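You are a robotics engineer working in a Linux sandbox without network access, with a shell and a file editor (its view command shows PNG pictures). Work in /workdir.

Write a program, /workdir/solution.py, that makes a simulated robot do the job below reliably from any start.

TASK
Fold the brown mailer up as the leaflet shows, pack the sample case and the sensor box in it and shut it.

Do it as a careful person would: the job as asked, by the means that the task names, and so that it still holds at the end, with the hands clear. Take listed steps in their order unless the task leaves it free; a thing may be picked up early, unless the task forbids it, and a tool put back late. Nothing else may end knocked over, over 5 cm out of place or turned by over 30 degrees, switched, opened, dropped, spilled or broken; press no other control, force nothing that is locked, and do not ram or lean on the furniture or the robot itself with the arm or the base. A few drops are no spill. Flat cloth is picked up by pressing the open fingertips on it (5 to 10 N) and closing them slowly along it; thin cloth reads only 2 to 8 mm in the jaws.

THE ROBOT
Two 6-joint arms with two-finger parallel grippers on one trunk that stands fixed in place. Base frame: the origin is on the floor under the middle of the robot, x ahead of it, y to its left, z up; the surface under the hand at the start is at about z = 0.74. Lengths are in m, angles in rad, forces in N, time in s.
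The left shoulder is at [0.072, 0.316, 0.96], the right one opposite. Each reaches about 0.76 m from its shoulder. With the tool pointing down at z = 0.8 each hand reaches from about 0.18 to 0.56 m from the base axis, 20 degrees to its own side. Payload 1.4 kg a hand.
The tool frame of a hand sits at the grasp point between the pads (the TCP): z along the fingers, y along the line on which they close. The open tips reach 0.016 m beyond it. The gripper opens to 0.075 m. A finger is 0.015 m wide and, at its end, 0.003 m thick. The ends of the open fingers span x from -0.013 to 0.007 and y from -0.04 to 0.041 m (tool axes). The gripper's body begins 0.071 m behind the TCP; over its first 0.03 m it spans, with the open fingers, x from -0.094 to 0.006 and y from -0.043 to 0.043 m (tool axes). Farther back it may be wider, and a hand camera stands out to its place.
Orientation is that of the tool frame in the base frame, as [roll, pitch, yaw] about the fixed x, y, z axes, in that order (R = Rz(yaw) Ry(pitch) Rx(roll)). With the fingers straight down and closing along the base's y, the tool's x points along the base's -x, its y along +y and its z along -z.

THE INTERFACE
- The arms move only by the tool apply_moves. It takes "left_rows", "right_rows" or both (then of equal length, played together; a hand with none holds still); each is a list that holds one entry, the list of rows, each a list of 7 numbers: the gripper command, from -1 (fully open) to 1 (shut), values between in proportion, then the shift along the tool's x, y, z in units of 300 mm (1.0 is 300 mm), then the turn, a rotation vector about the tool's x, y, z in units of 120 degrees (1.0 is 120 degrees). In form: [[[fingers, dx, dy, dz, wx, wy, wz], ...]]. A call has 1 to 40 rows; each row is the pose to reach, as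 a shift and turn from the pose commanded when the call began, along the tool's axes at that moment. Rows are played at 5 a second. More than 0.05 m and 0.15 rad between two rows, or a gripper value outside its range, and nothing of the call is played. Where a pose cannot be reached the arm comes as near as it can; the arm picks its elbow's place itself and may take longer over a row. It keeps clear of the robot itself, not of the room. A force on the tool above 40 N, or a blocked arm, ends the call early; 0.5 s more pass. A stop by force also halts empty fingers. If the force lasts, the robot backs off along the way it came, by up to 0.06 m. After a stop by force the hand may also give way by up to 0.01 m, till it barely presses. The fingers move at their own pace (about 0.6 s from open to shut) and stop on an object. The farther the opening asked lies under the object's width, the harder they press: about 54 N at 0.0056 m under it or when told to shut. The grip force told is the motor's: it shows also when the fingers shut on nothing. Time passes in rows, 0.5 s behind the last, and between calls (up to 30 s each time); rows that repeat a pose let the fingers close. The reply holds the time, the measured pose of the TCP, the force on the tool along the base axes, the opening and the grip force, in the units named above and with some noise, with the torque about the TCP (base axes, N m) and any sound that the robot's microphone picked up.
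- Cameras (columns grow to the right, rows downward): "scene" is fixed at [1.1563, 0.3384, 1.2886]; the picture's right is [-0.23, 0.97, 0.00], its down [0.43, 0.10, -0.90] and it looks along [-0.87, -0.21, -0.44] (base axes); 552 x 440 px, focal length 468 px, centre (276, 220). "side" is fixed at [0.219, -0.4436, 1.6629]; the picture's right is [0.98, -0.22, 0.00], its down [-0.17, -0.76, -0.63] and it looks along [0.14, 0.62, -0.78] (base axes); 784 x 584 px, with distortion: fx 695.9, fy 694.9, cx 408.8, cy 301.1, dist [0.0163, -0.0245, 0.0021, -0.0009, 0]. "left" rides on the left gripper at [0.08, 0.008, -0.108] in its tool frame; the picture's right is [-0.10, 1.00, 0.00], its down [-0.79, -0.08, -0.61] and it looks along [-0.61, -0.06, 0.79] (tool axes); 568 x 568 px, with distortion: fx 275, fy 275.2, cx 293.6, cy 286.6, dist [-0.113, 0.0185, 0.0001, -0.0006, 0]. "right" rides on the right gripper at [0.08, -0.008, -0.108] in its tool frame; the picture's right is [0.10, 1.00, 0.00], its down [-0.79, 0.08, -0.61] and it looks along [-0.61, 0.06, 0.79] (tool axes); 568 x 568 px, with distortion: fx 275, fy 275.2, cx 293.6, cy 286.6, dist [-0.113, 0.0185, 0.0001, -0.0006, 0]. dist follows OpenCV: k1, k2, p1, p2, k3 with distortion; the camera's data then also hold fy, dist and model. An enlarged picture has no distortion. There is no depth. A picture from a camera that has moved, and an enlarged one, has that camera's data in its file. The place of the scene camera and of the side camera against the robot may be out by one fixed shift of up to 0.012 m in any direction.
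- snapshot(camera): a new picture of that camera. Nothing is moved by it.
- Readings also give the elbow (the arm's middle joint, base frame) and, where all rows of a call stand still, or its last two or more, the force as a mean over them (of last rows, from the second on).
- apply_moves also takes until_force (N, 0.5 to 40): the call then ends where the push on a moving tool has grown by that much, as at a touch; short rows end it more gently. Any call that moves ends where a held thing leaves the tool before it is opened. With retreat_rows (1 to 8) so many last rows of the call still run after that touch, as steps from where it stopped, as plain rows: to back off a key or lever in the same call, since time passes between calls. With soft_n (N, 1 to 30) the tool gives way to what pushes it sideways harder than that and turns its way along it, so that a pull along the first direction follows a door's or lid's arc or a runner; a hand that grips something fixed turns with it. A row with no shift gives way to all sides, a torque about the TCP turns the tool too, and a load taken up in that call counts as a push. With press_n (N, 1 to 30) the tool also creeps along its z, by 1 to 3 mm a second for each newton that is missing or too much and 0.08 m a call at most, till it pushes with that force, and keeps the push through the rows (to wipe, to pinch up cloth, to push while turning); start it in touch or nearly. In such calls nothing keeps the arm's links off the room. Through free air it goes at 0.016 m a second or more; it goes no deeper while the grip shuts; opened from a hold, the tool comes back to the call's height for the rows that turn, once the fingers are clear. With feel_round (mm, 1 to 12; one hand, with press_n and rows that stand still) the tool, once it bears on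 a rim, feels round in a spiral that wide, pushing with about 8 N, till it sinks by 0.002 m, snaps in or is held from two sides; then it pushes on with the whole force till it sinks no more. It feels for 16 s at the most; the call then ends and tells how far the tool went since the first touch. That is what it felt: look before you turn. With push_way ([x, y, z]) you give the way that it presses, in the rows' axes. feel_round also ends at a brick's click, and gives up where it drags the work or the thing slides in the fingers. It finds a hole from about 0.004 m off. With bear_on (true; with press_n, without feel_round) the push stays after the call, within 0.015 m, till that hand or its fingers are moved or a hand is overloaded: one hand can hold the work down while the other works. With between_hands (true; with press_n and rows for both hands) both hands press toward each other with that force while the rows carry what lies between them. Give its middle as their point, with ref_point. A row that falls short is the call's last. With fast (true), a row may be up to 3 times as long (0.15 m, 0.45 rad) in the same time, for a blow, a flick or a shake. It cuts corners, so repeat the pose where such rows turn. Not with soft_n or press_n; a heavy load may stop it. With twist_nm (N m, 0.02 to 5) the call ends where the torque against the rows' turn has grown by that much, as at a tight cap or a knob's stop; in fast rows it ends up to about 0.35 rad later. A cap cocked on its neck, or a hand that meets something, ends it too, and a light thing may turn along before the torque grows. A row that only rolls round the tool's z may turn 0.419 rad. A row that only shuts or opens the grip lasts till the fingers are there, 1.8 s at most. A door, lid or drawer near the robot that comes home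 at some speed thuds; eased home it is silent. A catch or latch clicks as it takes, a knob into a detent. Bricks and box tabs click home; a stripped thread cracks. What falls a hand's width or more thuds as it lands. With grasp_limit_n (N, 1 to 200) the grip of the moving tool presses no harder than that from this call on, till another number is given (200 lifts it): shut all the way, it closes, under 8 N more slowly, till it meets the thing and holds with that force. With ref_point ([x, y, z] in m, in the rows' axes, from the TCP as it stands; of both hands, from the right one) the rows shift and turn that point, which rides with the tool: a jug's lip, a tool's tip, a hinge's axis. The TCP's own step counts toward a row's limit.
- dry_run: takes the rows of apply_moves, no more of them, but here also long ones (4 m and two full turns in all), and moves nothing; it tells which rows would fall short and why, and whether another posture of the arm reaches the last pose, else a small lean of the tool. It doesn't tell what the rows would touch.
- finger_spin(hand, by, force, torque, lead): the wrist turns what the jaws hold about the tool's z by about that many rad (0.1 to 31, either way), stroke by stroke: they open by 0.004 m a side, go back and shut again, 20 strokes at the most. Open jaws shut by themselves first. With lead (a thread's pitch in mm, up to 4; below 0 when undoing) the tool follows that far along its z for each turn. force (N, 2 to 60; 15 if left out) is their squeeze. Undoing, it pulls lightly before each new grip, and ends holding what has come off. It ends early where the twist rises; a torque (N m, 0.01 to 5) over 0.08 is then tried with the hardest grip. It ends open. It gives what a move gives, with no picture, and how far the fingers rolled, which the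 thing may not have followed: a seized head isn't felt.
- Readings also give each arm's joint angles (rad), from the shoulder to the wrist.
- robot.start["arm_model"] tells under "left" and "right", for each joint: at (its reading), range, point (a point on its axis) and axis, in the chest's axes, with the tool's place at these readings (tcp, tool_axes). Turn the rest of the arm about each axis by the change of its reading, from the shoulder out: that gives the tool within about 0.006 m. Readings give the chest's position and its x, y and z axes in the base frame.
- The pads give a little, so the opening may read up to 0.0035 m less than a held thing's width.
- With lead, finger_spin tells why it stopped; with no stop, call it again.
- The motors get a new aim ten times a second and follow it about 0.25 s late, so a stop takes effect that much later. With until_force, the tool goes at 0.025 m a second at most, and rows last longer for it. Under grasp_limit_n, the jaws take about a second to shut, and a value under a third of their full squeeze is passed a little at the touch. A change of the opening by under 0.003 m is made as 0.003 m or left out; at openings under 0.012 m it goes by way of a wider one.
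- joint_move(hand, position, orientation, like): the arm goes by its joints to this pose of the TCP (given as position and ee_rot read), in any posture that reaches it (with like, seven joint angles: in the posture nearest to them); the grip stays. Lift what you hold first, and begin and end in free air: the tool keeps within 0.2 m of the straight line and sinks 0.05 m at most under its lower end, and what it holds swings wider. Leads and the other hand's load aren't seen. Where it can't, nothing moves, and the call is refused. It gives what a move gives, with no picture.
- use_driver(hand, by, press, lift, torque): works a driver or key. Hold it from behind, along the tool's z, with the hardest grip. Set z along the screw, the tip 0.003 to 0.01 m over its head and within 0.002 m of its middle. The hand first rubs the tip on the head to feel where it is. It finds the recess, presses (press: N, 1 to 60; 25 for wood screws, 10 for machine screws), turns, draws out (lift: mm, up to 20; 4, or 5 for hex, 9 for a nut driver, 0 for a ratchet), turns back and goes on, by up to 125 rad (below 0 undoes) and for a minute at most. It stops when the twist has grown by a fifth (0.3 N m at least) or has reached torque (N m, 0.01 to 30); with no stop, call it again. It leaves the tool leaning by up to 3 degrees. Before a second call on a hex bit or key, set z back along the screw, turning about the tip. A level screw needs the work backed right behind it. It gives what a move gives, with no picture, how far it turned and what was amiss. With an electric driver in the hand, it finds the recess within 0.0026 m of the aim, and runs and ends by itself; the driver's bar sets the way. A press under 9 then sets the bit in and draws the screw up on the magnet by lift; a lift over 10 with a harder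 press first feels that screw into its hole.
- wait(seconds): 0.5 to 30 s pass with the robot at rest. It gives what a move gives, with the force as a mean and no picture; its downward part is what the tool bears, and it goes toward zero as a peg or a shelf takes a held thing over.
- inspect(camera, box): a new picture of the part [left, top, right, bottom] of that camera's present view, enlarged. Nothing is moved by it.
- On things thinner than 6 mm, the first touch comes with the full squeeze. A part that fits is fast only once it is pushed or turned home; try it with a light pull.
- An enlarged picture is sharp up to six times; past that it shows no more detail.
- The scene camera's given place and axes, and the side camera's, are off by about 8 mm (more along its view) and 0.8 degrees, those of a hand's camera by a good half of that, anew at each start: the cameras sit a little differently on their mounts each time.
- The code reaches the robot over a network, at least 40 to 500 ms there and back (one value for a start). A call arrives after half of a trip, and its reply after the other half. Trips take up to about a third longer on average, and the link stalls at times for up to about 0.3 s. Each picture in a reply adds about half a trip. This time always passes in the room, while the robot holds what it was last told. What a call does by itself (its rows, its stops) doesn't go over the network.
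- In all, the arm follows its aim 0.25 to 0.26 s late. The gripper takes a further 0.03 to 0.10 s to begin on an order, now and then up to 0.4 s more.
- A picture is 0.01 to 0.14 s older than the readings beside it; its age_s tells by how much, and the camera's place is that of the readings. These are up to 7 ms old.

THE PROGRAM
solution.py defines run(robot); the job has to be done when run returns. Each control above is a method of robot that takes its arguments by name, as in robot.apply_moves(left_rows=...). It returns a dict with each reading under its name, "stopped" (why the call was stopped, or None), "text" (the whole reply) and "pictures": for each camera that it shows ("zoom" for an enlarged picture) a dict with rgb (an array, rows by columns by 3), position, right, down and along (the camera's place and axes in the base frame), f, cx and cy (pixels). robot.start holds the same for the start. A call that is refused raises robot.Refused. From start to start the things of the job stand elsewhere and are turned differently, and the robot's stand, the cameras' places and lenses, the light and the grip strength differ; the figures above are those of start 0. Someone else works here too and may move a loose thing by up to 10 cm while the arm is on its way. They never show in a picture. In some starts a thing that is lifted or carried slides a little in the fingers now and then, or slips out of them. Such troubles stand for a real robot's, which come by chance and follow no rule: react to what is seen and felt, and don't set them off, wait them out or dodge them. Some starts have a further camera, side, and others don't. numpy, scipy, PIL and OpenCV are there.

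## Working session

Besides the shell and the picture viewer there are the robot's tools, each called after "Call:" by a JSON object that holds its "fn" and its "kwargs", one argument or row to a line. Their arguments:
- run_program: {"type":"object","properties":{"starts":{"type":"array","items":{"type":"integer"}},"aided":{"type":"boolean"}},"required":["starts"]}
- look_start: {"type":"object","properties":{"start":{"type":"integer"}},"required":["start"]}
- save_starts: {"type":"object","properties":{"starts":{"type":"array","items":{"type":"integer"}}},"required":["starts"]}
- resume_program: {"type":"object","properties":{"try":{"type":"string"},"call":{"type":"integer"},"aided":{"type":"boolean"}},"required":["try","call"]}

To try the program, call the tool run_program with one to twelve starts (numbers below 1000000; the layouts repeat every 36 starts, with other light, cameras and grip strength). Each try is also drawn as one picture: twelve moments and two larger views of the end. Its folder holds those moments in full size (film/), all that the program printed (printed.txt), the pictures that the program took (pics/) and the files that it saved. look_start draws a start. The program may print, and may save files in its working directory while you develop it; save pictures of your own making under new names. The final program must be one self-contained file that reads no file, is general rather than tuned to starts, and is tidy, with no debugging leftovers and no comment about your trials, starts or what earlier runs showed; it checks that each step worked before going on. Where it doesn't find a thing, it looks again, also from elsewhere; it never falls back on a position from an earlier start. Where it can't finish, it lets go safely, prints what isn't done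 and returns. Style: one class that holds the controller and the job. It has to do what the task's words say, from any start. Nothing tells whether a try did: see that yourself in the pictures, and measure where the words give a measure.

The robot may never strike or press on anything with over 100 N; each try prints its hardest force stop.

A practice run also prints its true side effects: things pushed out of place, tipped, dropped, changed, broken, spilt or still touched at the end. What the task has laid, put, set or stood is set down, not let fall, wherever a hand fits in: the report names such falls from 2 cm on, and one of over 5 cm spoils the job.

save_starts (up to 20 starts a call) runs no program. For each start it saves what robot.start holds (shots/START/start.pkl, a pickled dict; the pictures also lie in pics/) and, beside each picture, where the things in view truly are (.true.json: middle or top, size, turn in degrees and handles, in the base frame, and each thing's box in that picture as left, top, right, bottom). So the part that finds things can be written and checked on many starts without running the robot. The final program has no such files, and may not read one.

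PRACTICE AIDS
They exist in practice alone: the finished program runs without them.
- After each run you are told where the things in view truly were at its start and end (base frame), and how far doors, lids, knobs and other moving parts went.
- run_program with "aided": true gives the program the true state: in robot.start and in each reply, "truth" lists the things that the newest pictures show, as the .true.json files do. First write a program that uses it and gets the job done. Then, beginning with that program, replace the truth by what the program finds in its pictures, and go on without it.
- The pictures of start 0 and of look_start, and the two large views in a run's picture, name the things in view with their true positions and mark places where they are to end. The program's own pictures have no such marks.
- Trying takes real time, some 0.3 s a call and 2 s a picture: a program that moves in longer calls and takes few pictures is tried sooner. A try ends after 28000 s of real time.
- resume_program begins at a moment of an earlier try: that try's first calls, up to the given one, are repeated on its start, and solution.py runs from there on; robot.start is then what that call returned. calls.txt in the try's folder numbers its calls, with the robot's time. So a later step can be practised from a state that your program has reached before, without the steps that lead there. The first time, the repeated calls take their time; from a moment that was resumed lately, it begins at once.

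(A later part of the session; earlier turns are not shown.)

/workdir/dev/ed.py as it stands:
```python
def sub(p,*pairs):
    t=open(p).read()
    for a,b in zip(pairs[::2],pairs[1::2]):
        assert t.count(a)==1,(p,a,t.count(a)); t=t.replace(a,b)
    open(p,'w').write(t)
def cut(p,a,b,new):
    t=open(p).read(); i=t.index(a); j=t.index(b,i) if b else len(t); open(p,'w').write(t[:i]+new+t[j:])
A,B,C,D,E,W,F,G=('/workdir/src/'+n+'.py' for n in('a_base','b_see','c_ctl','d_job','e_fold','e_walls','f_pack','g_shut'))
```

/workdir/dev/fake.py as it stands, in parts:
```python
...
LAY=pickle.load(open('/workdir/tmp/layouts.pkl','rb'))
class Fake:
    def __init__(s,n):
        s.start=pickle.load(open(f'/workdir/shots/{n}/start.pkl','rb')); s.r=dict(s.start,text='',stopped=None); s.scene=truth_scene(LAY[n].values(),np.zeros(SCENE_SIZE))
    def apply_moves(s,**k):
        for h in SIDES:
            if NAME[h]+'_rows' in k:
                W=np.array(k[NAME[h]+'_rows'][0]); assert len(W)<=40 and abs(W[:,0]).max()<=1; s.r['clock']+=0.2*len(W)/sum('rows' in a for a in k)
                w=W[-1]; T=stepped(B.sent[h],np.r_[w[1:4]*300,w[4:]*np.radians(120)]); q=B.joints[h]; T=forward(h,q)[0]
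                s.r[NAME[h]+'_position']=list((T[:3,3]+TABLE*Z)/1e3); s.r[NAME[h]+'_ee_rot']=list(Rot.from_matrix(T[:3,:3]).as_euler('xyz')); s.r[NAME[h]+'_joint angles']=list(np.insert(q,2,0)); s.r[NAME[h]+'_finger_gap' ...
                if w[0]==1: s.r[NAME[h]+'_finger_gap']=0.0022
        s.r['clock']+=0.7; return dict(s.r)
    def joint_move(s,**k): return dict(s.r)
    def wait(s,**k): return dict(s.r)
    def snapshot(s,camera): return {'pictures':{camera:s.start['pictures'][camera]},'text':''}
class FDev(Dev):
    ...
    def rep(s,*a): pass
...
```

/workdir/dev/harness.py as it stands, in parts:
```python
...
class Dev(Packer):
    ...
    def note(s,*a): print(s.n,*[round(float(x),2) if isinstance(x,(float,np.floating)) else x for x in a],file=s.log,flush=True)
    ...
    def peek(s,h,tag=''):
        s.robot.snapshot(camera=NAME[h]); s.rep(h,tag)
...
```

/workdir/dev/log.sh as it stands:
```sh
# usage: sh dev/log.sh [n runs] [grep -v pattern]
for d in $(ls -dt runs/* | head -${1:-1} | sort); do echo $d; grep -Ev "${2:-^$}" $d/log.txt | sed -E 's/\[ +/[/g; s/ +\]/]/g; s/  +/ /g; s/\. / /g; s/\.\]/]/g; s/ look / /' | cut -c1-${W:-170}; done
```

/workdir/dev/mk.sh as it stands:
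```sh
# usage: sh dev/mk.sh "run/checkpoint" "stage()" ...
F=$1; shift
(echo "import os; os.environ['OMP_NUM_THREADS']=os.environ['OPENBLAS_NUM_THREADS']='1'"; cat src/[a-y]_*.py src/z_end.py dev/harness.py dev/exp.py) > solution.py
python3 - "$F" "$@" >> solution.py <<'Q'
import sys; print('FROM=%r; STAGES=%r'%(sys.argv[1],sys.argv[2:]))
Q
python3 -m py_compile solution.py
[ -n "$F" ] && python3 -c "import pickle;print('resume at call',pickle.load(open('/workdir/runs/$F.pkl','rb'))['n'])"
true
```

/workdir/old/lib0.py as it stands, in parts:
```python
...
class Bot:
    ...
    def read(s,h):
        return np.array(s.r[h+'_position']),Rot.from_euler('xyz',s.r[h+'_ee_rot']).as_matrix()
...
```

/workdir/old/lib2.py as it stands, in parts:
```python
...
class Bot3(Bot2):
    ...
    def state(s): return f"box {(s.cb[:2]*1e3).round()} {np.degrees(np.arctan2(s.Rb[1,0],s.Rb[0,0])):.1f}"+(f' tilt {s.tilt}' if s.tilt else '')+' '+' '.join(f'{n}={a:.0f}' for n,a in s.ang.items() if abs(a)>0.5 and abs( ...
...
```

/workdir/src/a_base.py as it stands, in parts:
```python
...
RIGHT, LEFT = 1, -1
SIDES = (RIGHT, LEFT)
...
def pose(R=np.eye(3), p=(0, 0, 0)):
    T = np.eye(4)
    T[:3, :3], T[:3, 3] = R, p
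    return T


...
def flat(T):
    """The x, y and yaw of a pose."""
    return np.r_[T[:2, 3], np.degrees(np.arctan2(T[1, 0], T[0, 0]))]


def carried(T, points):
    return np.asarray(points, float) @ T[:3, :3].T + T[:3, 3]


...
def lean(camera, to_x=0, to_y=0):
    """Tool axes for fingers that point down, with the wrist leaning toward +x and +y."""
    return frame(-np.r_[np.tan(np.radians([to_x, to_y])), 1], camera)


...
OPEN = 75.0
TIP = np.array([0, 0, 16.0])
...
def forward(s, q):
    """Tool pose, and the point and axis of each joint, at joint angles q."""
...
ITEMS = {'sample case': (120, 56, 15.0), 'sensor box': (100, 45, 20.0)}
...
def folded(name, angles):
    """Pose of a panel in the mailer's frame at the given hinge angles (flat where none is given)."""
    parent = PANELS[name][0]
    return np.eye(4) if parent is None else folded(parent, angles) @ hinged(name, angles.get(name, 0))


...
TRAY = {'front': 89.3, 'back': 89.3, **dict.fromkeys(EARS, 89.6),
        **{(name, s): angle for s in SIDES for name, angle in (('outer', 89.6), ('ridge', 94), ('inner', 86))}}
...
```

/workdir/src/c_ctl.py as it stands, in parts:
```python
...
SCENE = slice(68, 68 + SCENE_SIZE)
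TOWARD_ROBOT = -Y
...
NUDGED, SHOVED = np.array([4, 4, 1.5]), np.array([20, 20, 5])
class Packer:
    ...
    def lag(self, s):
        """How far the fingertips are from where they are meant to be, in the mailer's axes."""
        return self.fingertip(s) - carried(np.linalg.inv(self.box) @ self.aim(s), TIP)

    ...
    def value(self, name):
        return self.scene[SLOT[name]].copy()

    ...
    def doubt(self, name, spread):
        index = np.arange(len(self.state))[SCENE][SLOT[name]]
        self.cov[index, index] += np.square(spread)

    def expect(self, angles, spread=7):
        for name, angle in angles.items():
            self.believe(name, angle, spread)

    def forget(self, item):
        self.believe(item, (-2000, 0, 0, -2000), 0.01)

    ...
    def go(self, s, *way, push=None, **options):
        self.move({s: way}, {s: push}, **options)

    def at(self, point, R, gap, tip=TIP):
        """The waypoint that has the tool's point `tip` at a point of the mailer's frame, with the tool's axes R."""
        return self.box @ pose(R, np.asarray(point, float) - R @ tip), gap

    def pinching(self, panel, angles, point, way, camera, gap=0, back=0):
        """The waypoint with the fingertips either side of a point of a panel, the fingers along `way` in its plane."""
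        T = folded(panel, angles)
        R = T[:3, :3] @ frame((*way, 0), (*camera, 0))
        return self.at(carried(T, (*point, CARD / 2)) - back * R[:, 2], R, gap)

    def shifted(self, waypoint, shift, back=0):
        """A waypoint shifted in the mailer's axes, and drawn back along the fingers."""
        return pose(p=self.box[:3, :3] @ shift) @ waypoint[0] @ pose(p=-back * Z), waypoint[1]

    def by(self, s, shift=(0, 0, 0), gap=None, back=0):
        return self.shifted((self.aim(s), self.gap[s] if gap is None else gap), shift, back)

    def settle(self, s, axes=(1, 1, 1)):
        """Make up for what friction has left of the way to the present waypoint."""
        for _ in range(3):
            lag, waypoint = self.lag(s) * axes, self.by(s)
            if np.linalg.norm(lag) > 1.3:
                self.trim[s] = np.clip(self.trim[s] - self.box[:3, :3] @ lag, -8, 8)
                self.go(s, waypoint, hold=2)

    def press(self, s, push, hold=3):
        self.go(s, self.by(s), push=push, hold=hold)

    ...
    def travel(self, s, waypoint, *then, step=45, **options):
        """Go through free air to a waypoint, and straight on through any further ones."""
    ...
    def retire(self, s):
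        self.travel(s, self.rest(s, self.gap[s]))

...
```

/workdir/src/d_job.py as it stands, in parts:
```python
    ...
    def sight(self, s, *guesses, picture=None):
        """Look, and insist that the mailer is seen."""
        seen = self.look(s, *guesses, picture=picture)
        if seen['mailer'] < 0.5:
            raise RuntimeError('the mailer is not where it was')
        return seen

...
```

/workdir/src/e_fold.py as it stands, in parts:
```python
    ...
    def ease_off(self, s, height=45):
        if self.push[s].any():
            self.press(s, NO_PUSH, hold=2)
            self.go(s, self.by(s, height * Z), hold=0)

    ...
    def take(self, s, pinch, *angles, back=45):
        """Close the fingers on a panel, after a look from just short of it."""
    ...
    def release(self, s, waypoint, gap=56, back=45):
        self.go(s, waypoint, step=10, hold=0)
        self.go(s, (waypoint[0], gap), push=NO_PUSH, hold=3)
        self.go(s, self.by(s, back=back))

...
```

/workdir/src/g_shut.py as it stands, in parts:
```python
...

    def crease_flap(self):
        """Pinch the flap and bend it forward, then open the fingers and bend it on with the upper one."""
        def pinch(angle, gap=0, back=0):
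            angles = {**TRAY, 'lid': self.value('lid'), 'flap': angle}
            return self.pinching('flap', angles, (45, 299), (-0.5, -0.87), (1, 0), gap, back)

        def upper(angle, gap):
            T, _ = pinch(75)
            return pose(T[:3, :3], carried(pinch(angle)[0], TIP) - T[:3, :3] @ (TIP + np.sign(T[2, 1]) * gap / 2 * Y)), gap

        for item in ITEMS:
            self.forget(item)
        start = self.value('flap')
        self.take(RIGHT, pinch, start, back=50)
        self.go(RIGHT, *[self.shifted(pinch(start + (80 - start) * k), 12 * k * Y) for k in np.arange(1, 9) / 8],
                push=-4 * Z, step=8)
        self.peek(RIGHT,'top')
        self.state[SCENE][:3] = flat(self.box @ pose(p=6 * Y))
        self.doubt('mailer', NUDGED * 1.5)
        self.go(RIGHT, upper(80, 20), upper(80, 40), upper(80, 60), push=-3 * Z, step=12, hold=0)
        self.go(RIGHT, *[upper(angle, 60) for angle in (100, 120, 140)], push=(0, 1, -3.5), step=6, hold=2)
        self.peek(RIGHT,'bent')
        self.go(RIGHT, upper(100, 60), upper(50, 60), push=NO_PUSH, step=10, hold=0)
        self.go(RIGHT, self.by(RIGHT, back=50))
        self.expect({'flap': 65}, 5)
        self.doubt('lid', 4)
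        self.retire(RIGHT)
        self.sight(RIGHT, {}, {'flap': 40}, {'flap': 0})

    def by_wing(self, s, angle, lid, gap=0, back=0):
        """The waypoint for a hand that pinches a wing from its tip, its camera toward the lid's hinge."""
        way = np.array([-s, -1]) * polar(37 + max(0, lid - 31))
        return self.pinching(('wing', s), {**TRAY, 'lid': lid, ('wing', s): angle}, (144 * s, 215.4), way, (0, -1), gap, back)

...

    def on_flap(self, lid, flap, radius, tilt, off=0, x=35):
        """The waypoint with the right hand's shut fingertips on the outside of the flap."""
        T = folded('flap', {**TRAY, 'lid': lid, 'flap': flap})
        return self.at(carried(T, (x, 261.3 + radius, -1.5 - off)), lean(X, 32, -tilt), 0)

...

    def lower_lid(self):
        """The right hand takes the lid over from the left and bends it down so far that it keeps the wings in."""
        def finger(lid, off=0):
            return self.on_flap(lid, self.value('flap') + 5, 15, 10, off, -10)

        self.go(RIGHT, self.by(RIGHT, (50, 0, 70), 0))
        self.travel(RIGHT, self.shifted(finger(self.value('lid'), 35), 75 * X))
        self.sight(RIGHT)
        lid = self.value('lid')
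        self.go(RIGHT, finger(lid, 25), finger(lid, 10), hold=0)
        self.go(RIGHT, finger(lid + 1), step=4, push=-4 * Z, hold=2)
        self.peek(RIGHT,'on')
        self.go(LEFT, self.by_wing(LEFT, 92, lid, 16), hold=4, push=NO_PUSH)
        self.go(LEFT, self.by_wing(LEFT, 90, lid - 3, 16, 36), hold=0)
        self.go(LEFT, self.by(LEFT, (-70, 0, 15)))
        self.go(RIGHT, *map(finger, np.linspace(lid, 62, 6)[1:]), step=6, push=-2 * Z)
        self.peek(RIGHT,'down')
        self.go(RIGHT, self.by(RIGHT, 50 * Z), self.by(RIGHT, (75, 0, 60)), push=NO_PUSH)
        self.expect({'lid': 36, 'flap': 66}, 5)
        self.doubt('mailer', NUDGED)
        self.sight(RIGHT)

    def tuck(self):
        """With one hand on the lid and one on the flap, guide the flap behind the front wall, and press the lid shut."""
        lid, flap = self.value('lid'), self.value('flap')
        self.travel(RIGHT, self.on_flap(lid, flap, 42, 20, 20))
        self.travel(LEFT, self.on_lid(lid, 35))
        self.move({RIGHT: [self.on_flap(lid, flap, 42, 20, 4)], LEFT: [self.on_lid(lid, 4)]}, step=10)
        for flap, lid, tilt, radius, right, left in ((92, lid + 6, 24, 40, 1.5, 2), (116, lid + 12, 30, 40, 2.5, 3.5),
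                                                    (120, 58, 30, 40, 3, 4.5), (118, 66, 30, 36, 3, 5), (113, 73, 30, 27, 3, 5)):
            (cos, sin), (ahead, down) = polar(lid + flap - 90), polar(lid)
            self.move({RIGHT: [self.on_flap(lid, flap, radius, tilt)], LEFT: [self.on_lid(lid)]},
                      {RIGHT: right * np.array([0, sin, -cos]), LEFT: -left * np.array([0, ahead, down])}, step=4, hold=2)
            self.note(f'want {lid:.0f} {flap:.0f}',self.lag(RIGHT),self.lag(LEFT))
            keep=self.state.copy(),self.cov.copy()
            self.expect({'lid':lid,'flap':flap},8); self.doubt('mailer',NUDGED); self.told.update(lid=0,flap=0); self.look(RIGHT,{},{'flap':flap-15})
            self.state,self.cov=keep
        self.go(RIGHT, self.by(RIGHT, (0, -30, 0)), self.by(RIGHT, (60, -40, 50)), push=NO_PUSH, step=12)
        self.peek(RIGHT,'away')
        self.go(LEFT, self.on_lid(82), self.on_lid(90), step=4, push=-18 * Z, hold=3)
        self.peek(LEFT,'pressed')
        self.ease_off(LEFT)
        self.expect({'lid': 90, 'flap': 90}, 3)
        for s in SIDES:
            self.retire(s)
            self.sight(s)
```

```bash
cd /workdir && python3 - <<'Q'
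exec(open('dev/ed.py').read())
cut(G,'    def crease_flap','    def by_wing','''    def crease_flap(self):
        """Pinch the flap and bend it forward."""
        def pinch(angle, gap=0, back=0):
            angles = {**TRAY, 'lid': self.value('lid'), 'flap': angle}
            return self.pinching('flap', angles, (45, 299), (-0.5, -0.87), (1, 0), gap, back)

        for item in ITEMS:
            self.forget(item)
        start = self.value('flap')
        self.take(RIGHT, pinch, start, back=50)
        self.go(RIGHT, *[self.shifted(pinch(start + (84 - start) * k), 25 * k * Y) for k in np.arange(1, 9) / 8],
                push=-4 * Z, step=8)
        self.peek(RIGHT,'top')
        self.state[SCENE][:3] = flat(self.box @ pose(p=15 * Y))
        self.doubt('mailer', NUDGED * 2)
        self.release(RIGHT, pinch(46), 40, 50)
        self.expect({'flap': 44}, 5)
        self.doubt('lid', 4)
        self.sight(RIGHT, {}, {'flap': 20})

''')
cut(G,'    def on_flap','    def lower_lid','''    def on_flap(self, lid, flap, radius, tilt, off=0, x=-10, gap=0):
        """The waypoint with the right hand's nearer fingertip on the outside of the flap."""
        T, R = folded('flap', {**TRAY, 'lid': lid, 'flap': flap}), lean(X, 32, -tilt)
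        return self.at(carried(T, (x, 261.3 + radius, -off)), R, gap, TIP + 4 * X - np.sign(R[1, 1]) * gap / 2 * Y)

    def on_lid(self, lid, radius, tilt, x, gap):
        """The waypoint with the right hand's farther fingertip on the outside of the lid."""
        T, R = folded('lid', {**TRAY, 'lid': lid}), lean(X, 32, -tilt)
        return self.at(carried(T, (x, 131.4 + radius, 0)), R, gap, TIP + 4 * X + np.sign(R[1, 1]) * (gap / 2 + 2) * Y)

''')
sub(G,"self.on_flap(lid, self.value('flap') + 5, 15, 10, off, -10)","self.on_flap(lid, self.value('flap') + 5, 15, 10, off)",
 "self.expect({'lid': 36, 'flap': 66}, 5)","self.expect({'lid': 36, 'flap': 43}, 4)")
cut(G,'    def tuck',None,'''    def back_up(self):
        """Stand the left hand's fingers on the table against the back wall, so that the box cannot slide away."""
        R = lean(TOWARD_ROBOT, -40)
        self.travel(LEFT, self.at((-140, 105, 60), R, 0), self.at((-48, 92, 15), R, 0), step=25)
        self.go(LEFT, self.at((-48, 82, 6), R, 0), self.at((-48, 73, 5), R, 0), step=4)
        self.settle(LEFT, (0, 1, 0))
        self.press(LEFT, -14 * Z)
        self.rep(LEFT,'backed')
        self.doubt('mailer', NUDGED)

    def tuck(self):
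        """Straddle the flap's crease; one finger bends the flap in behind the front wall, the other lowers the lid."""
        def finger(lid, flap, radius=42, off=0):
            return self.on_flap(lid, flap, radius, 22, off, -58, 52)

        self.back_up()
        self.sight(RIGHT)
        lid, flap = self.value('lid'), self.value('flap')
        self.travel(RIGHT, finger(lid, flap, off=25))
        self.go(RIGHT, finger(lid, flap, off=3), step=8)
        self.peek(RIGHT,'over')
        for lid, flap, radius in ((lid + 5, 70, 42), (lid + 7, 95, 42), (lid + 12, 118, 42), (58, 122, 42), (66, 120, 42), (72, 116, 34)):
            self.go(RIGHT, finger(lid, flap, radius), push=(0, 2.5, -2), step=4, hold=2)
            self.peek(RIGHT,f'want {lid:.0f} {flap}'); self.note(self.lag(LEFT))
        self.go(RIGHT, self.on_lid(74, 78, 10, -58, 64), self.on_lid(78, 80, 0, -58, OPEN), push=-4 * Z, step=5)
        self.peek(RIGHT,'open')
        self.go(RIGHT, self.on_lid(90, 80, 0, -58, OPEN), push=-12 * Z, step=4, hold=3)
        self.peek(RIGHT,'pressed')
        self.ease_off(RIGHT)
        self.ease_off(LEFT, 5)
        self.go(LEFT, self.by(LEFT, (-20, 20, 10)), self.by(LEFT, (-90, 30, 60)))
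        self.expect({'lid': 90, 'flap': 90}, 3)
        for s in SIDES:
            self.retire(s)
            self.sight(s)
''')
Q
sh dev/mk.sh "094_start34/lower_lid" "tuck()" && N=900 python3 dev/fake.py 34:730
```

```text
resume at call 396Traceback (most recent call last):
  File "/workdir/dev/fake.py", line 42, in <module>
    b=FDev(R0)
  File "/workdir/dev/fake.py", line 22, in __init__
    global B; B=s; Dev.__init__(s,robot)
                   ~~~~~~~~~~~~^^^^^^^^^
  File "solution.py", line 1935, in __init__
  File "solution.py", line 1923, in __init__
AttributeError: 'Fake' object has no attribute 'Refused'
```

```bash
cd /workdir && sed -i 's/^class Fake:/class Fake:\n    Refused=ValueError/' dev/fake.py && N=900 python3 dev/fake.py 34:730
```

```text
-- 34:730 depth 730 clock 904 calls 429
396 TIGHT ['left'] {'limit': -71}
406 [0.4 0.1 0.6]
408 [0.4 0.1 0.6]
410 [0.4 0.1 0.6]
412 [0.4 0.1 0.6]
414 [0.4 0.1 0.6]
416 [0.4 0.1 0.6]
```

Call:
{"fn": "resume_program", "kwargs": {
  "try": "094_start34",
  "call": 396,
  "aided": true
}}

```text
start 34: the program ran to its end; ended at 910 s after 35 calls; force stops 0; side effects: none; picture: runs/096_start34/film.png
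truly, at the start (base frame, m): brown mailer middle [0.372, 0.141, 0.741], turned -177.0 degrees; sample case middle [0.402, 0.397, 0.749], turned -155.0 degrees; brown mailer inside top [0.372, 0.137, 0.743], turned -177.0 degrees; sensor box middle [0.594, -0.283, 0.75], turned 33.0 degrees; brown mailer front wall middle [0.366, 0.24, 0.741], turned to 0.0 degrees (shut 90.0, open 0.0); brown mailer right front ear middle [0.231, 0.231, 0.741], turned to -0.0 degrees (shut 90.0, open 0.0); brown mailer right outer wall middle [0.231, 0.133, 0.741], turned to -0.0 degrees (shut 90.0, open 0.0); brown mailer right wall top middle [0.195, 0.131, 0.741], turned to -0.0 degrees (shut 90.0, open 0.0); brown mailer left front ear middle [0.501, 0.246, 0.741], turned to -0.0 degrees (shut 90.0, open 0.0); brown mailer back wall middle [0.377, 0.042, 0.741], turned to -0.0 degrees (shut 90.0, open 0.0); brown mailer left outer wall middle [0.513, 0.149, 0.741], turned to 0.0 degrees (shut 90.0, open 0.0); brown mailer right inner wall middle [0.16, 0.129, 0.741], turned to -0.0 degrees (shut 90.0, open 0.0); brown mailer right back ear middle [0.243, 0.036, 0.741], turned to 0.0 degrees (shut 90.0, open 0.0); brown mailer left wall top middle [0.548, 0.151, 0.741], turned to 0.0 degrees (shut 90.0, open 0.0); brown mailer left back ear middle [0.512, 0.051, 0.741], turned to 0.0 degrees (shut 90.0, open 0.0); brown mailer left inner wall middle [0.584, 0.153, 0.741], turned to 0.0 degrees (shut 90.0, open 0.0)
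truly, at the end (base frame, m): brown mailer middle [0.404, -0.005, 0.741], turned -89.0 degrees; sample case middle [0.373, -0.004, 0.752], turned 91.0 degrees; brown mailer inside top [0.408, -0.005, 0.743], turned -89.0 degrees; sensor box middle [0.442, -0.009, 0.753], turned 91.0 degrees; brown mailer right wall top middle [0.406, -0.11, 0.806], turned to 93.4 degrees (shut 90.0, open 0.0); brown mailer left wall top middle [0.402, 0.1, 0.806], turned to 93.0 degrees (shut 90.0, open 0.0); brown mailer right outer wall middle [0.406, -0.114, 0.774], turned to 89.6 degrees (shut 90.0, open 0.0); brown mailer right lid wing middle [0.406, -0.103, 0.78], turned to 89.1 degrees (shut 90.0, open 0.0); brown mailer right inner wall middle [0.406, -0.107, 0.774], turned to 85.9 degrees (shut 90.0, open 0.0); brown mailer left outer wall middle [0.402, 0.103, 0.774], turned to 89.6 degrees (shut 90.0, open 0.0); brown mailer left lid wing middle [0.402, 0.092, 0.78], turned to 89.1 degrees (shut 90.0, open 0.0); brown mailer left inner wall middle [0.402, 0.096, 0.774], turned to 86.3 degrees (shut 90.0, open 0.0); brown mailer lid middle [0.404, -0.005, 0.804], turned to 91.0 degrees (shut 90.0, open 0.0); brown mailer front wall middle [0.337, -0.007, 0.774], turned to 89.2 degrees (shut 90.0, open 0.0); brown mailer tuck flap middle [0.34, -0.007, 0.773], turned to 88.7 degrees (shut 90.0, open 0.0); brown mailer back wall middle [0.47, -0.004, 0.774], turned to 91.1 degrees (shut 90.0, open 0.0)
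truly, parts that move: brown mailer front wall turns from 90 (shut) to 0 (open) degrees: 0 at the start, 0 to 89.4 on the way, 89.2 at the end; brown mailer right front ear turns from 90 (shut) to 0 (open) degrees: -0 at the start, -0 to 89.6 on the way, 89.6 at the end; brown mailer right outer wall turns from 90 (shut) to 0 (open) degrees: -0 at the start, -0 to 89.6 on the way, 89.6 at the end; brown mailer right wall top turns from 90 (shut) to 0 (open) degrees: -0 at the start, -0 to 93.5 on the way, 93.4 at the end; brown mailer left front ear turns from 90 (shut) to 0 (open) degrees: -0 at the start, -0 to 89.6 on the way, 89.6 at the end; brown mailer back wall turns from 90 (shut) to 0 (open) degrees: -0 at the start, -0 to 91.2 on the way, 91.1 at the end; brown mailer left outer wall turns from 90 (shut) to 0 (open) degrees: 0 at the start, 0 to 89.6 on the way, 89.6 at the end; brown mailer right inner wall turns from 90 (shut) to 0 (open) degrees: -0 at the start, -0 to 85.9 on the way, 85.9 at the end
```

```bash
cd /workdir && W=150 sh dev/log.sh 1 "CHECK|File|~~"
```

```text
runs/096_start34
396 == tuck()
396 TIGHT ['left'] {'limit': -71}
402 backed l err [-3.5 -0.3 -2.7] gap 0.0 rw:86 lw:86
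403 r 0.69 d[-2.1 1.3 0.1] box[409.9 -2 -89.5] e[1.9 -2 0.5] rw=90!86(-) lw=90!86(-)
406 over r err [3 0.9 -4.1] gap 52.0 rw:86 lw:86
408 want 41 70 r err [2.2 1.6 -2.5] gap 52.2 lid:42 flap:71
408 [-3.5 0.2 -2.4]
410 want 43 95 r err [1 -8.1 -5.8] gap 52.2 lid:48 flap:87
410 [-3.5 0.2 -2.4]
412 want 48 118 r err [1.3 -13.3 -7.7] gap 52.2 lid:55 flap:105
412 [-3 -0.1 -2.4]
414 want 58 122 r err [0.8 -11 -6.8] gap 52.2 lid:62 flap:110
414 [-3 -0.1 -2.4]
416 want 66 120 r err [1.2 -4 0] gap 52.0 lid:67 flap:116
416 [-3 -0.1 -2.4]
418 want 72 116 r err [1 -0.4 1.4] gap 52.0 lid:68 flap:116
418 [-3 -0.1 -2.4]
420 open r err [0.7 17 3.7] gap 75.0 lid:70 flap:102
422 pressed r err [5.7 8.1 -3.7] gap 74.8 box[404 -5 -89] lid:91 flap:89
429 r 0.86 d[-1.6 1.2 0.1] box[408.3 -3.3 -89.5] e[4.3 1.7 -0.5] lid=91(1.0) flap=90(1.0)
431 l 0.90 d[-7 3.7 0.1] box[405.8 -10.2 -89.2] e[1.8 -5.2 -0.2]
```

```bash
cd /workdir && cat src/e_walls.py src/f_pack.py src/z_end.py
```

```text
    # ------------------------------------------------------------ the walls

    def crank(self, wall, goal, x=None, ear_from=80, depth=38, along=35):
        """With the right hand on its ear, turn the front or back wall up to an angle, bringing the mailer to x."""
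        def way(pinch):
            return [pinch(*angles) for angles in np.linspace((ear_from, self.value(wall)), (91, goal), 9)[1:]]

        def poses():
            return self.toward(x, 8) if x else [self.box] * 8

        ear, start = (wall + ' ear', RIGHT), self.value(wall)
        pinches = (self.by_ear(ear, lean_by, 1, depth, along) for lean_by in range(-40, 60, 6))
        pinch = self.choose(pinches, lambda pinch: {
            RIGHT: [pinch(ear_from, start, 56, 30), pinch(ear_from, start), *self.along(way(pinch), poses())[3::4]]}, np.inf)
        if pinch is None:
            raise RuntimeError(f'the {wall} wall is out of reach')
        self.take(RIGHT, pinch, ear_from, start, back=30)
        self.haul({RIGHT: way(pinch)}, poses(), push={RIGHT: -5 * Z}, step=8)
        self.rep(RIGHT,'top')
        self.expect({wall: goal}, 4)
        return pinch

    def crease_wall(self, wall, goal, x):
        rest = 0.55 * goal - 5
        if self.value(wall) > rest - 7 and abs(self.value('mailer')[0] - x) < 12:
            return
        self.retire(LEFT)
        pinch = self.crank(wall, goal, x)
        self.go(RIGHT, pinch(90, 0.85 * goal), pinch(90, 0.7 * goal), step=10, hold=0)
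        self.release(RIGHT, pinch(90, rest + 2), back=30)
        self.expect({wall: rest}, 4)
        self.retire(RIGHT)
        self.sight(RIGHT, {}, {wall: 0})
        if self.value(wall) < rest - 7:
            raise RuntimeError(f'the {wall} wall does not stay up')

    def raise_front(self):
        """Get a finger under the front wall, sweep it up, pinch it, and so bring the mailer to its place."""
        def arc(angle, radius, tilt, z):
            (cos, sin), (ahead, out) = polar(angle), polar(tilt)
            R = frame((-0.27, out, -ahead), X)
            return self.at((72, -66.5 - radius * cos, radius * sin + z), R, OPEN, TIP - np.sign(R[1, 1]) * OPEN / 2 * Y)

        def pinch(angle, gap=0):
            waypoint = self.pinching('front', {'front': angle}, (72, -106.5), (-0.27, 1), (1, 0), gap)
            return self.shifted(waypoint, folded('front', {'front': angle})[:3, 2] * max(gap / 2 - 1.5, 0))

        hold = self.holder(LEFT, [arc(0, 70, 25, 6), arc(65, 42, 25, 2), pinch(93)], aside=0)
        if hold is None:
            raise RuntimeError('the front wall is out of reach')
        self.approach({LEFT: self.shifted(hold, 25 * Z), RIGHT: arc(0, 72, 10, 70)})
        self.bear_down(LEFT, hold, 25)
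        self.doubt('mailer', NUDGED / 2)
        self.sight(RIGHT)
        self.go(RIGHT, arc(0, 72, 25, 25), arc(0, 70, 25, 6), step=12, hold=0)
        self.go(RIGHT, arc(0, 55, 25, 6), arc(10, 50, 25, 4), step=6, hold=0)
        self.go(RIGHT, arc(25, 42, 25, 2), arc(35, 42, 25, 2), step=6, push=(0, 3, 3), hold=0)
        self.peek(RIGHT,'swept')
        self.go(RIGHT, *[arc(angle, 42, 25, 2) for angle in (45, 55, 65)], step=6, push=(0, 5, 2.5))
        self.peek(RIGHT,'swept')
        self.go(RIGHT, *[pinch(65, gap) for gap in (60, 45, 30, 15, 0)], step=4, hold=3)
        self.peek(RIGHT,'pinch')
        self.check_pinch(RIGHT)
        self.go(RIGHT, *map(pinch, (75, 85, 93)), step=6, push=(0, 2, -6))
        self.peek(RIGHT,'up')
        self.trim[RIGHT] = self.lag(RIGHT) * Z
        self.go(RIGHT, pinch(93), push=-3 * Z)
        self.ease_off(LEFT, 90)
        self.expect({'front': 91}, 3)
        self.expect({('front ear', s): 84 for s in SIDES})
        self.haul({RIGHT: [pinch(93)] * 2}, self.toward(self.tray_x, 2), step=8)
        self.peek(RIGHT,'hauled')
        self.settle(RIGHT, (1, 1, 0))
        self.go(RIGHT, pinch(96), push=-10 * Z, hold=3)
        self.peek(RIGHT,'hauled')

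    def straddle(self, s, height=0, roll=0, gap=68):
        """The waypoint at which the slanted edges of the open fingers lie across the top of a side of the mailer."""
        R = about(X, roll) @ lean(-s * X, 30 * s)
        return self.at((107 * s, -gap / 2 - 2, 60 + height), R, gap, np.array([-28, -np.sign(R[1, 1]) * (gap / 2 + 2), -11]))

    def stand_walls(self):
        """Stand the front and back walls up; the left hand keeps them so by bearing on their ears.

        It then spreads its fingers a little, so that the walls don't lean into the way of the side wall.
        """
        self.raise_front()
        self.travel(LEFT, self.straddle(LEFT, 70, 14))
        self.sight(LEFT)
        self.go(LEFT, self.straddle(LEFT, 20, 14))
        self.settle(LEFT, (1, 1, 0))
        self.go(LEFT, self.straddle(LEFT, 0, 14), step=4, hold=0)
        self.press(LEFT, -12 * Z)
        self.rep(LEFT,'press')
        self.grip(RIGHT, 50, push=NO_PUSH)
        self.go(RIGHT, self.by(RIGHT, (25, 0, 70)))
        self.doubt('front', 4)
        pinch = self.crank('back', 91, None, 75, 30, 43)
        self.go(LEFT, self.straddle(LEFT), turn=2.3, push=-24 * Z, hold=3)
        self.rep(LEFT,'both')
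        self.grip(RIGHT, 24, hold=4, push=NO_PUSH)
        self.go(RIGHT, self.by(RIGHT, (0, -5, 50)), self.at((125, -10, 150), lean(TOWARD_ROBOT, 10, -20), 24), step=15)
        self.grip(LEFT, OPEN)
        self.expect({'front': 89, 'back': 90}, 2)
        self.expect({ear: 84 for ear in EARS})
        for panel in TOP:
            self.doubt(panel, 3)
        self.sight(RIGHT)
        if min(self.value('front'), self.value('back')) < 83:
            raise RuntimeError('the walls do not stand')

    def astride(self, s, x, z, tilt, gap):
        """The waypoint that has the inner fingertip at x, z over a side of the mailer, the wrist tilted outward."""
        R = frame((-s * polar(tilt)[1], 0.34, -polar(tilt)[0]), TOWARD_ROBOT)
        return self.at((s * x, -12, z), R, gap, TIP - np.sign(s * R[0, 1]) * gap / 2 * Y)

    def roll_side(self, s):
        """Turn a side wall up and roll its inner half over the ears; a slanted finger presses the ridge down."""
        def finger(*where):
            return self.astride(s, *where)

        def on_wall(outer, fold, tilt, gap, off=1):
            x, _, z = carried(folded(('inner', s), side_wall(s, outer, fold)), (198 * s, 0, -off))
            return finger(s * x, z, tilt, gap)

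        self.travel(s, finger(215, 170, 20, 45))
        self.doubt('mailer', NUDGED / 2)
        self.sight(s)
        if self.value(('ridge', s)) + self.value(('inner', s)) < 50:
            self.go(s, finger(225, 90, 42, 45), step=30, hold=0)
            self.go(s, on_wall(self.value(('outer', s)), 7, 42, 45, 8), step=15, hold=0)
            self.go(s, on_wall(65, 10, 42, 45), on_wall(80, 14, 45, 48), on_wall(91, 20, 48, 50), step=8)
            self.rep(s,'upright')
            self.go(s, *[on_wall(91, fold, 55, 52) for fold in (28, 36, 45)], step=6, push=(-3 * s, 0, -4))
        else:
            self.go(s, finger(125, 140, 42, OPEN), finger(118, 85, 42, OPEN), hold=0)
            self.go(s, finger(95, 86, 42, OPEN), finger(56, 102, 42, OPEN), step=8)
            self.peek(s,'upright')
            self.go(s, finger(80, 70, 55, 56), step=6, push=(-3 * s, 0, -2))
        self.peek(s,'level')
        self.go(s, finger(86, 60, 58, 52), step=4, push=(-3 * s, 0, -5), hold=0)
        self.press(s, (-4 * s, 0, -14))
        self.peek(s,'ridge')
        self.go(s, finger(86, 57, 30, 44), finger(86, 48, 5, 36), step=5, push=(-s, 0, -5), hold=0)
        self.peek(s,'past')
        self.go(s, finger(84, 26, 0, 39), step=4, push=-4 * Z)
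        self.rep(s,'deep')

    def push_tabs(self, s):
        """Squeeze a rolled side wall together, and bear down with a grip so light that the pads drag its tabs home."""
        self.go(s, self.astride(s, 89, 26, 0, 31), self.astride(s, 93, 26, 0, 23), self.astride(s, 105, 26, 0, 0),
                step=30, hold=5, push=NO_PUSH)
        for _ in range(4):
            self.grip(s, 0, hold=5, grasp_limit_n=16)
            self.note('grip',self.read_gap(s),self.reply[NAME[s]+'_finger_force'])
            if self.read_gap(s) < 9.8 and self.reply[NAME[s] + '_finger_force'] < 25:
                break
            self.grip(s, self.read_gap(s) + 5, hold=2, grasp_limit_n=200)
            self.grip(s, 0, hold=5)
        self.heard, height = '', self.fingertip(s)[2]
        for force, squeeze in ((24, 16), (34, 16), (34, 10)):
            if 'click' not in self.heard and self.fingertip(s)[2] > height - 12:
                self.go(s, self.by(s), push=(4 * s, force / 4, -force), hold=5, grasp_limit_n=squeeze)
                self.peek(s,force); self.note(self.reply[NAME[s]+'_force'],self.reply[NAME[s]+'_finger_force'],self.fingertip(s)[2])
        self.go(s, self.astride(s, 105, self.fingertip(s)[2], 0, 0), push=NO_PUSH, hold=2)
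        self.grip(s, 30, grasp_limit_n=200)
        self.go(s, self.astride(s, 90, 95, 0, 30), hold=0)

    def seat(self, s):
        """Bear down on a rolled side wall, which presses its tabs home and holds the mailer."""
        self.travel(s, self.straddle(s, 40, gap=64), self.straddle(s, 22, gap=64))
        self.go(s, self.straddle(s, 8, gap=64), step=5, hold=0)
        self.press(s, -26 * Z, hold=4)
        self.peek(s,'seat'); self.note(self.reply[NAME[s]+'_force'])

    def unseat(self, s):
        self.press(s, NO_PUSH)
        self.go(s, self.by(s, (0, -10, 50)), self.by(s, (40 * s, -20, 100)))

    def latch(self, s):
        """Roll a side wall in and lock it, while the other hand holds the mailer."""
        for _ in range(3):
            self.roll_side(s)
            self.push_tabs(s)
            self.expect(side_wall(s, 90, 90), 3)
            self.expect({(ear, s): 90 for ear in ('front ear', 'back ear')}, 1)
            for panel in TOP:
                self.doubt(panel, 2)
            self.seat(s)
            self.unseat(s)
            self.sight(s, {}, side_wall(s, 48, 54))
            if self.value(('outer', s)) > 80:
                return
        raise RuntimeError(f'the {NAME[s]} side wall does not stay locked')

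    def crease_sides(self):
        for s in SIDES:
            self.crease(('outer', s))
        for s in SIDES:
            self.ease_off(s)

    def crease_walls(self):
        self.crease_wall('back', 63, self.wall_x)
        self.crease_wall('front', 42, self.wall_x)

    def roll_right(self):
        self.latch(RIGHT)

    def roll_left(self):
        self.seat(RIGHT)
        self.unseat(LEFT)
        self.latch(LEFT)
        self.unseat(RIGHT)

    # ------------------------------------------------------------ packing

    def spans(self, item):
        """The least and the greatest x and y of an item in the mailer's frame."""
        corners = footprint(item, np.linalg.inv(self.box) @ planar(*self.value(item)))
        return corners.min(0), corners.max(0)

    def inside(self, item):
        low, high = self.spans(item)
        return (low > (-103, -68)).all() and (high < (103, 68)).all()

    def check_tray(self, s):
        """Look into the mailer from above, and find again any item that should be there and isn't seen."""
        items = [item for item in ITEMS if self.inside(item)]
        self.travel(s, self.at((25 * s, -35, 105), lean(s * X, 5 * s, -18), OPEN))
        self.doubt('mailer', NUDGED / 2)
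        for item in items:
            self.doubt(item, (3, 3, 3, 0))
        seen = self.sight(s)
        for item in items:
            if (seen[item] or 0) < 0.5:
                self.find_item(item)

    def lay(self, item, front, tilt):
        """Lay an item in the mailer with its front edge first, the hand leaning clear of the lid."""
        s, hold = self.pick(item, upright=True)
        if hold[2, 2] > -0.999:
            return self.park(item, s, hold)
        turned = planar(0, ITEMS[item][1] / 2, 0 if s * hold[0, 0] > 0 else 180) @ hold
        x = np.clip(8 * s - turned[0, 3], -12, 12)

        def tilted(z, ahead=0, aside=0):
            return self.box @ pose(about(X, tilt), (x + aside * s, front - ahead, CARD + z)) @ turned

        start = pose(p=30 * Z) @ self.aim(s)
        self.carry(s, item, start, step=10)
        self.carry(s, item, *self.swing(s, start, tilted(30, front + 45, 250)))
        self.carry(s, item, tilted(88, front + 45, 225), tilted(88, front + 30), tilted(60, 6), tilted(24))
        self.settle(s, (1, 1, 0))
        self.carry(s, item, tilted(1), step=4, push=-Z)
        self.rep(s,'down')
        self.grip(s, ITEMS[item][1] + 7, hold=4, push=NO_PUSH, grasp_limit_n=200)
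        self.believe(item, (*flat(self.box @ planar(x, front + ITEMS[item][1] / 2, 0)), CARD), (4, 4, 3, 0.01))
        self.go(s, self.by(s, (0, -8, 46)), self.by(s, (0, -25, 100)), step=10, hold=0)
        self.check_tray(s)

    def nudge(self, s, item, back):
        """Push an item in the mailer toward the front wall, till its far edge is at y = back."""
        (left, _), (right, now) = self.spans(item)

        def behind(y, z):
            return self.at((np.clip((left + right) / 2, -25, 25), y, z), lean(s * X, 0, -18), 0)

        self.go(s, behind(now - 10, 90), behind(now + 5, 50), behind(now + 13, 25), step=15)
        self.settle(s, (1, 1, 0))
        self.go(s, behind(now + 13, 11), behind(back + 7, 11), step=4, hold=2)
        self.rep(s,'nudged')
        self.believe(item, (*flat(self.box @ planar((left + right) / 2, back - ITEMS[item][1] / 2, 0)), CARD), (3, 5, 4, 0.01))
        self.go(s, behind(back + 12, 40), behind(back - 10, 100), hold=0)
        self.check_tray(s)

    def stow(self, item, front, tilt, back=None):
        for _ in range(5):
            if not self.inside(item):
                self.lay(item, front, tilt)
            elif back is not None and self.spans(item)[1][1] > back + 6:
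                self.nudge(LEFT, item, back)
            else:
                self.note(item,*self.spans(item))
                return
        raise RuntimeError(f'the {item} does not come to lie in its place')

    def pack(self):
        """The sample case goes in front and the sensor box behind it, both clear of where the flaps will go."""
        self.expect(TRAY, 0.3)
        self.retire(RIGHT)
        self.stow('sample case', -25, 10, back=3)
        self.retire(LEFT)
        self.stow('sensor box', 15, 20)

def run(robot):
    Packer(robot).work()
```

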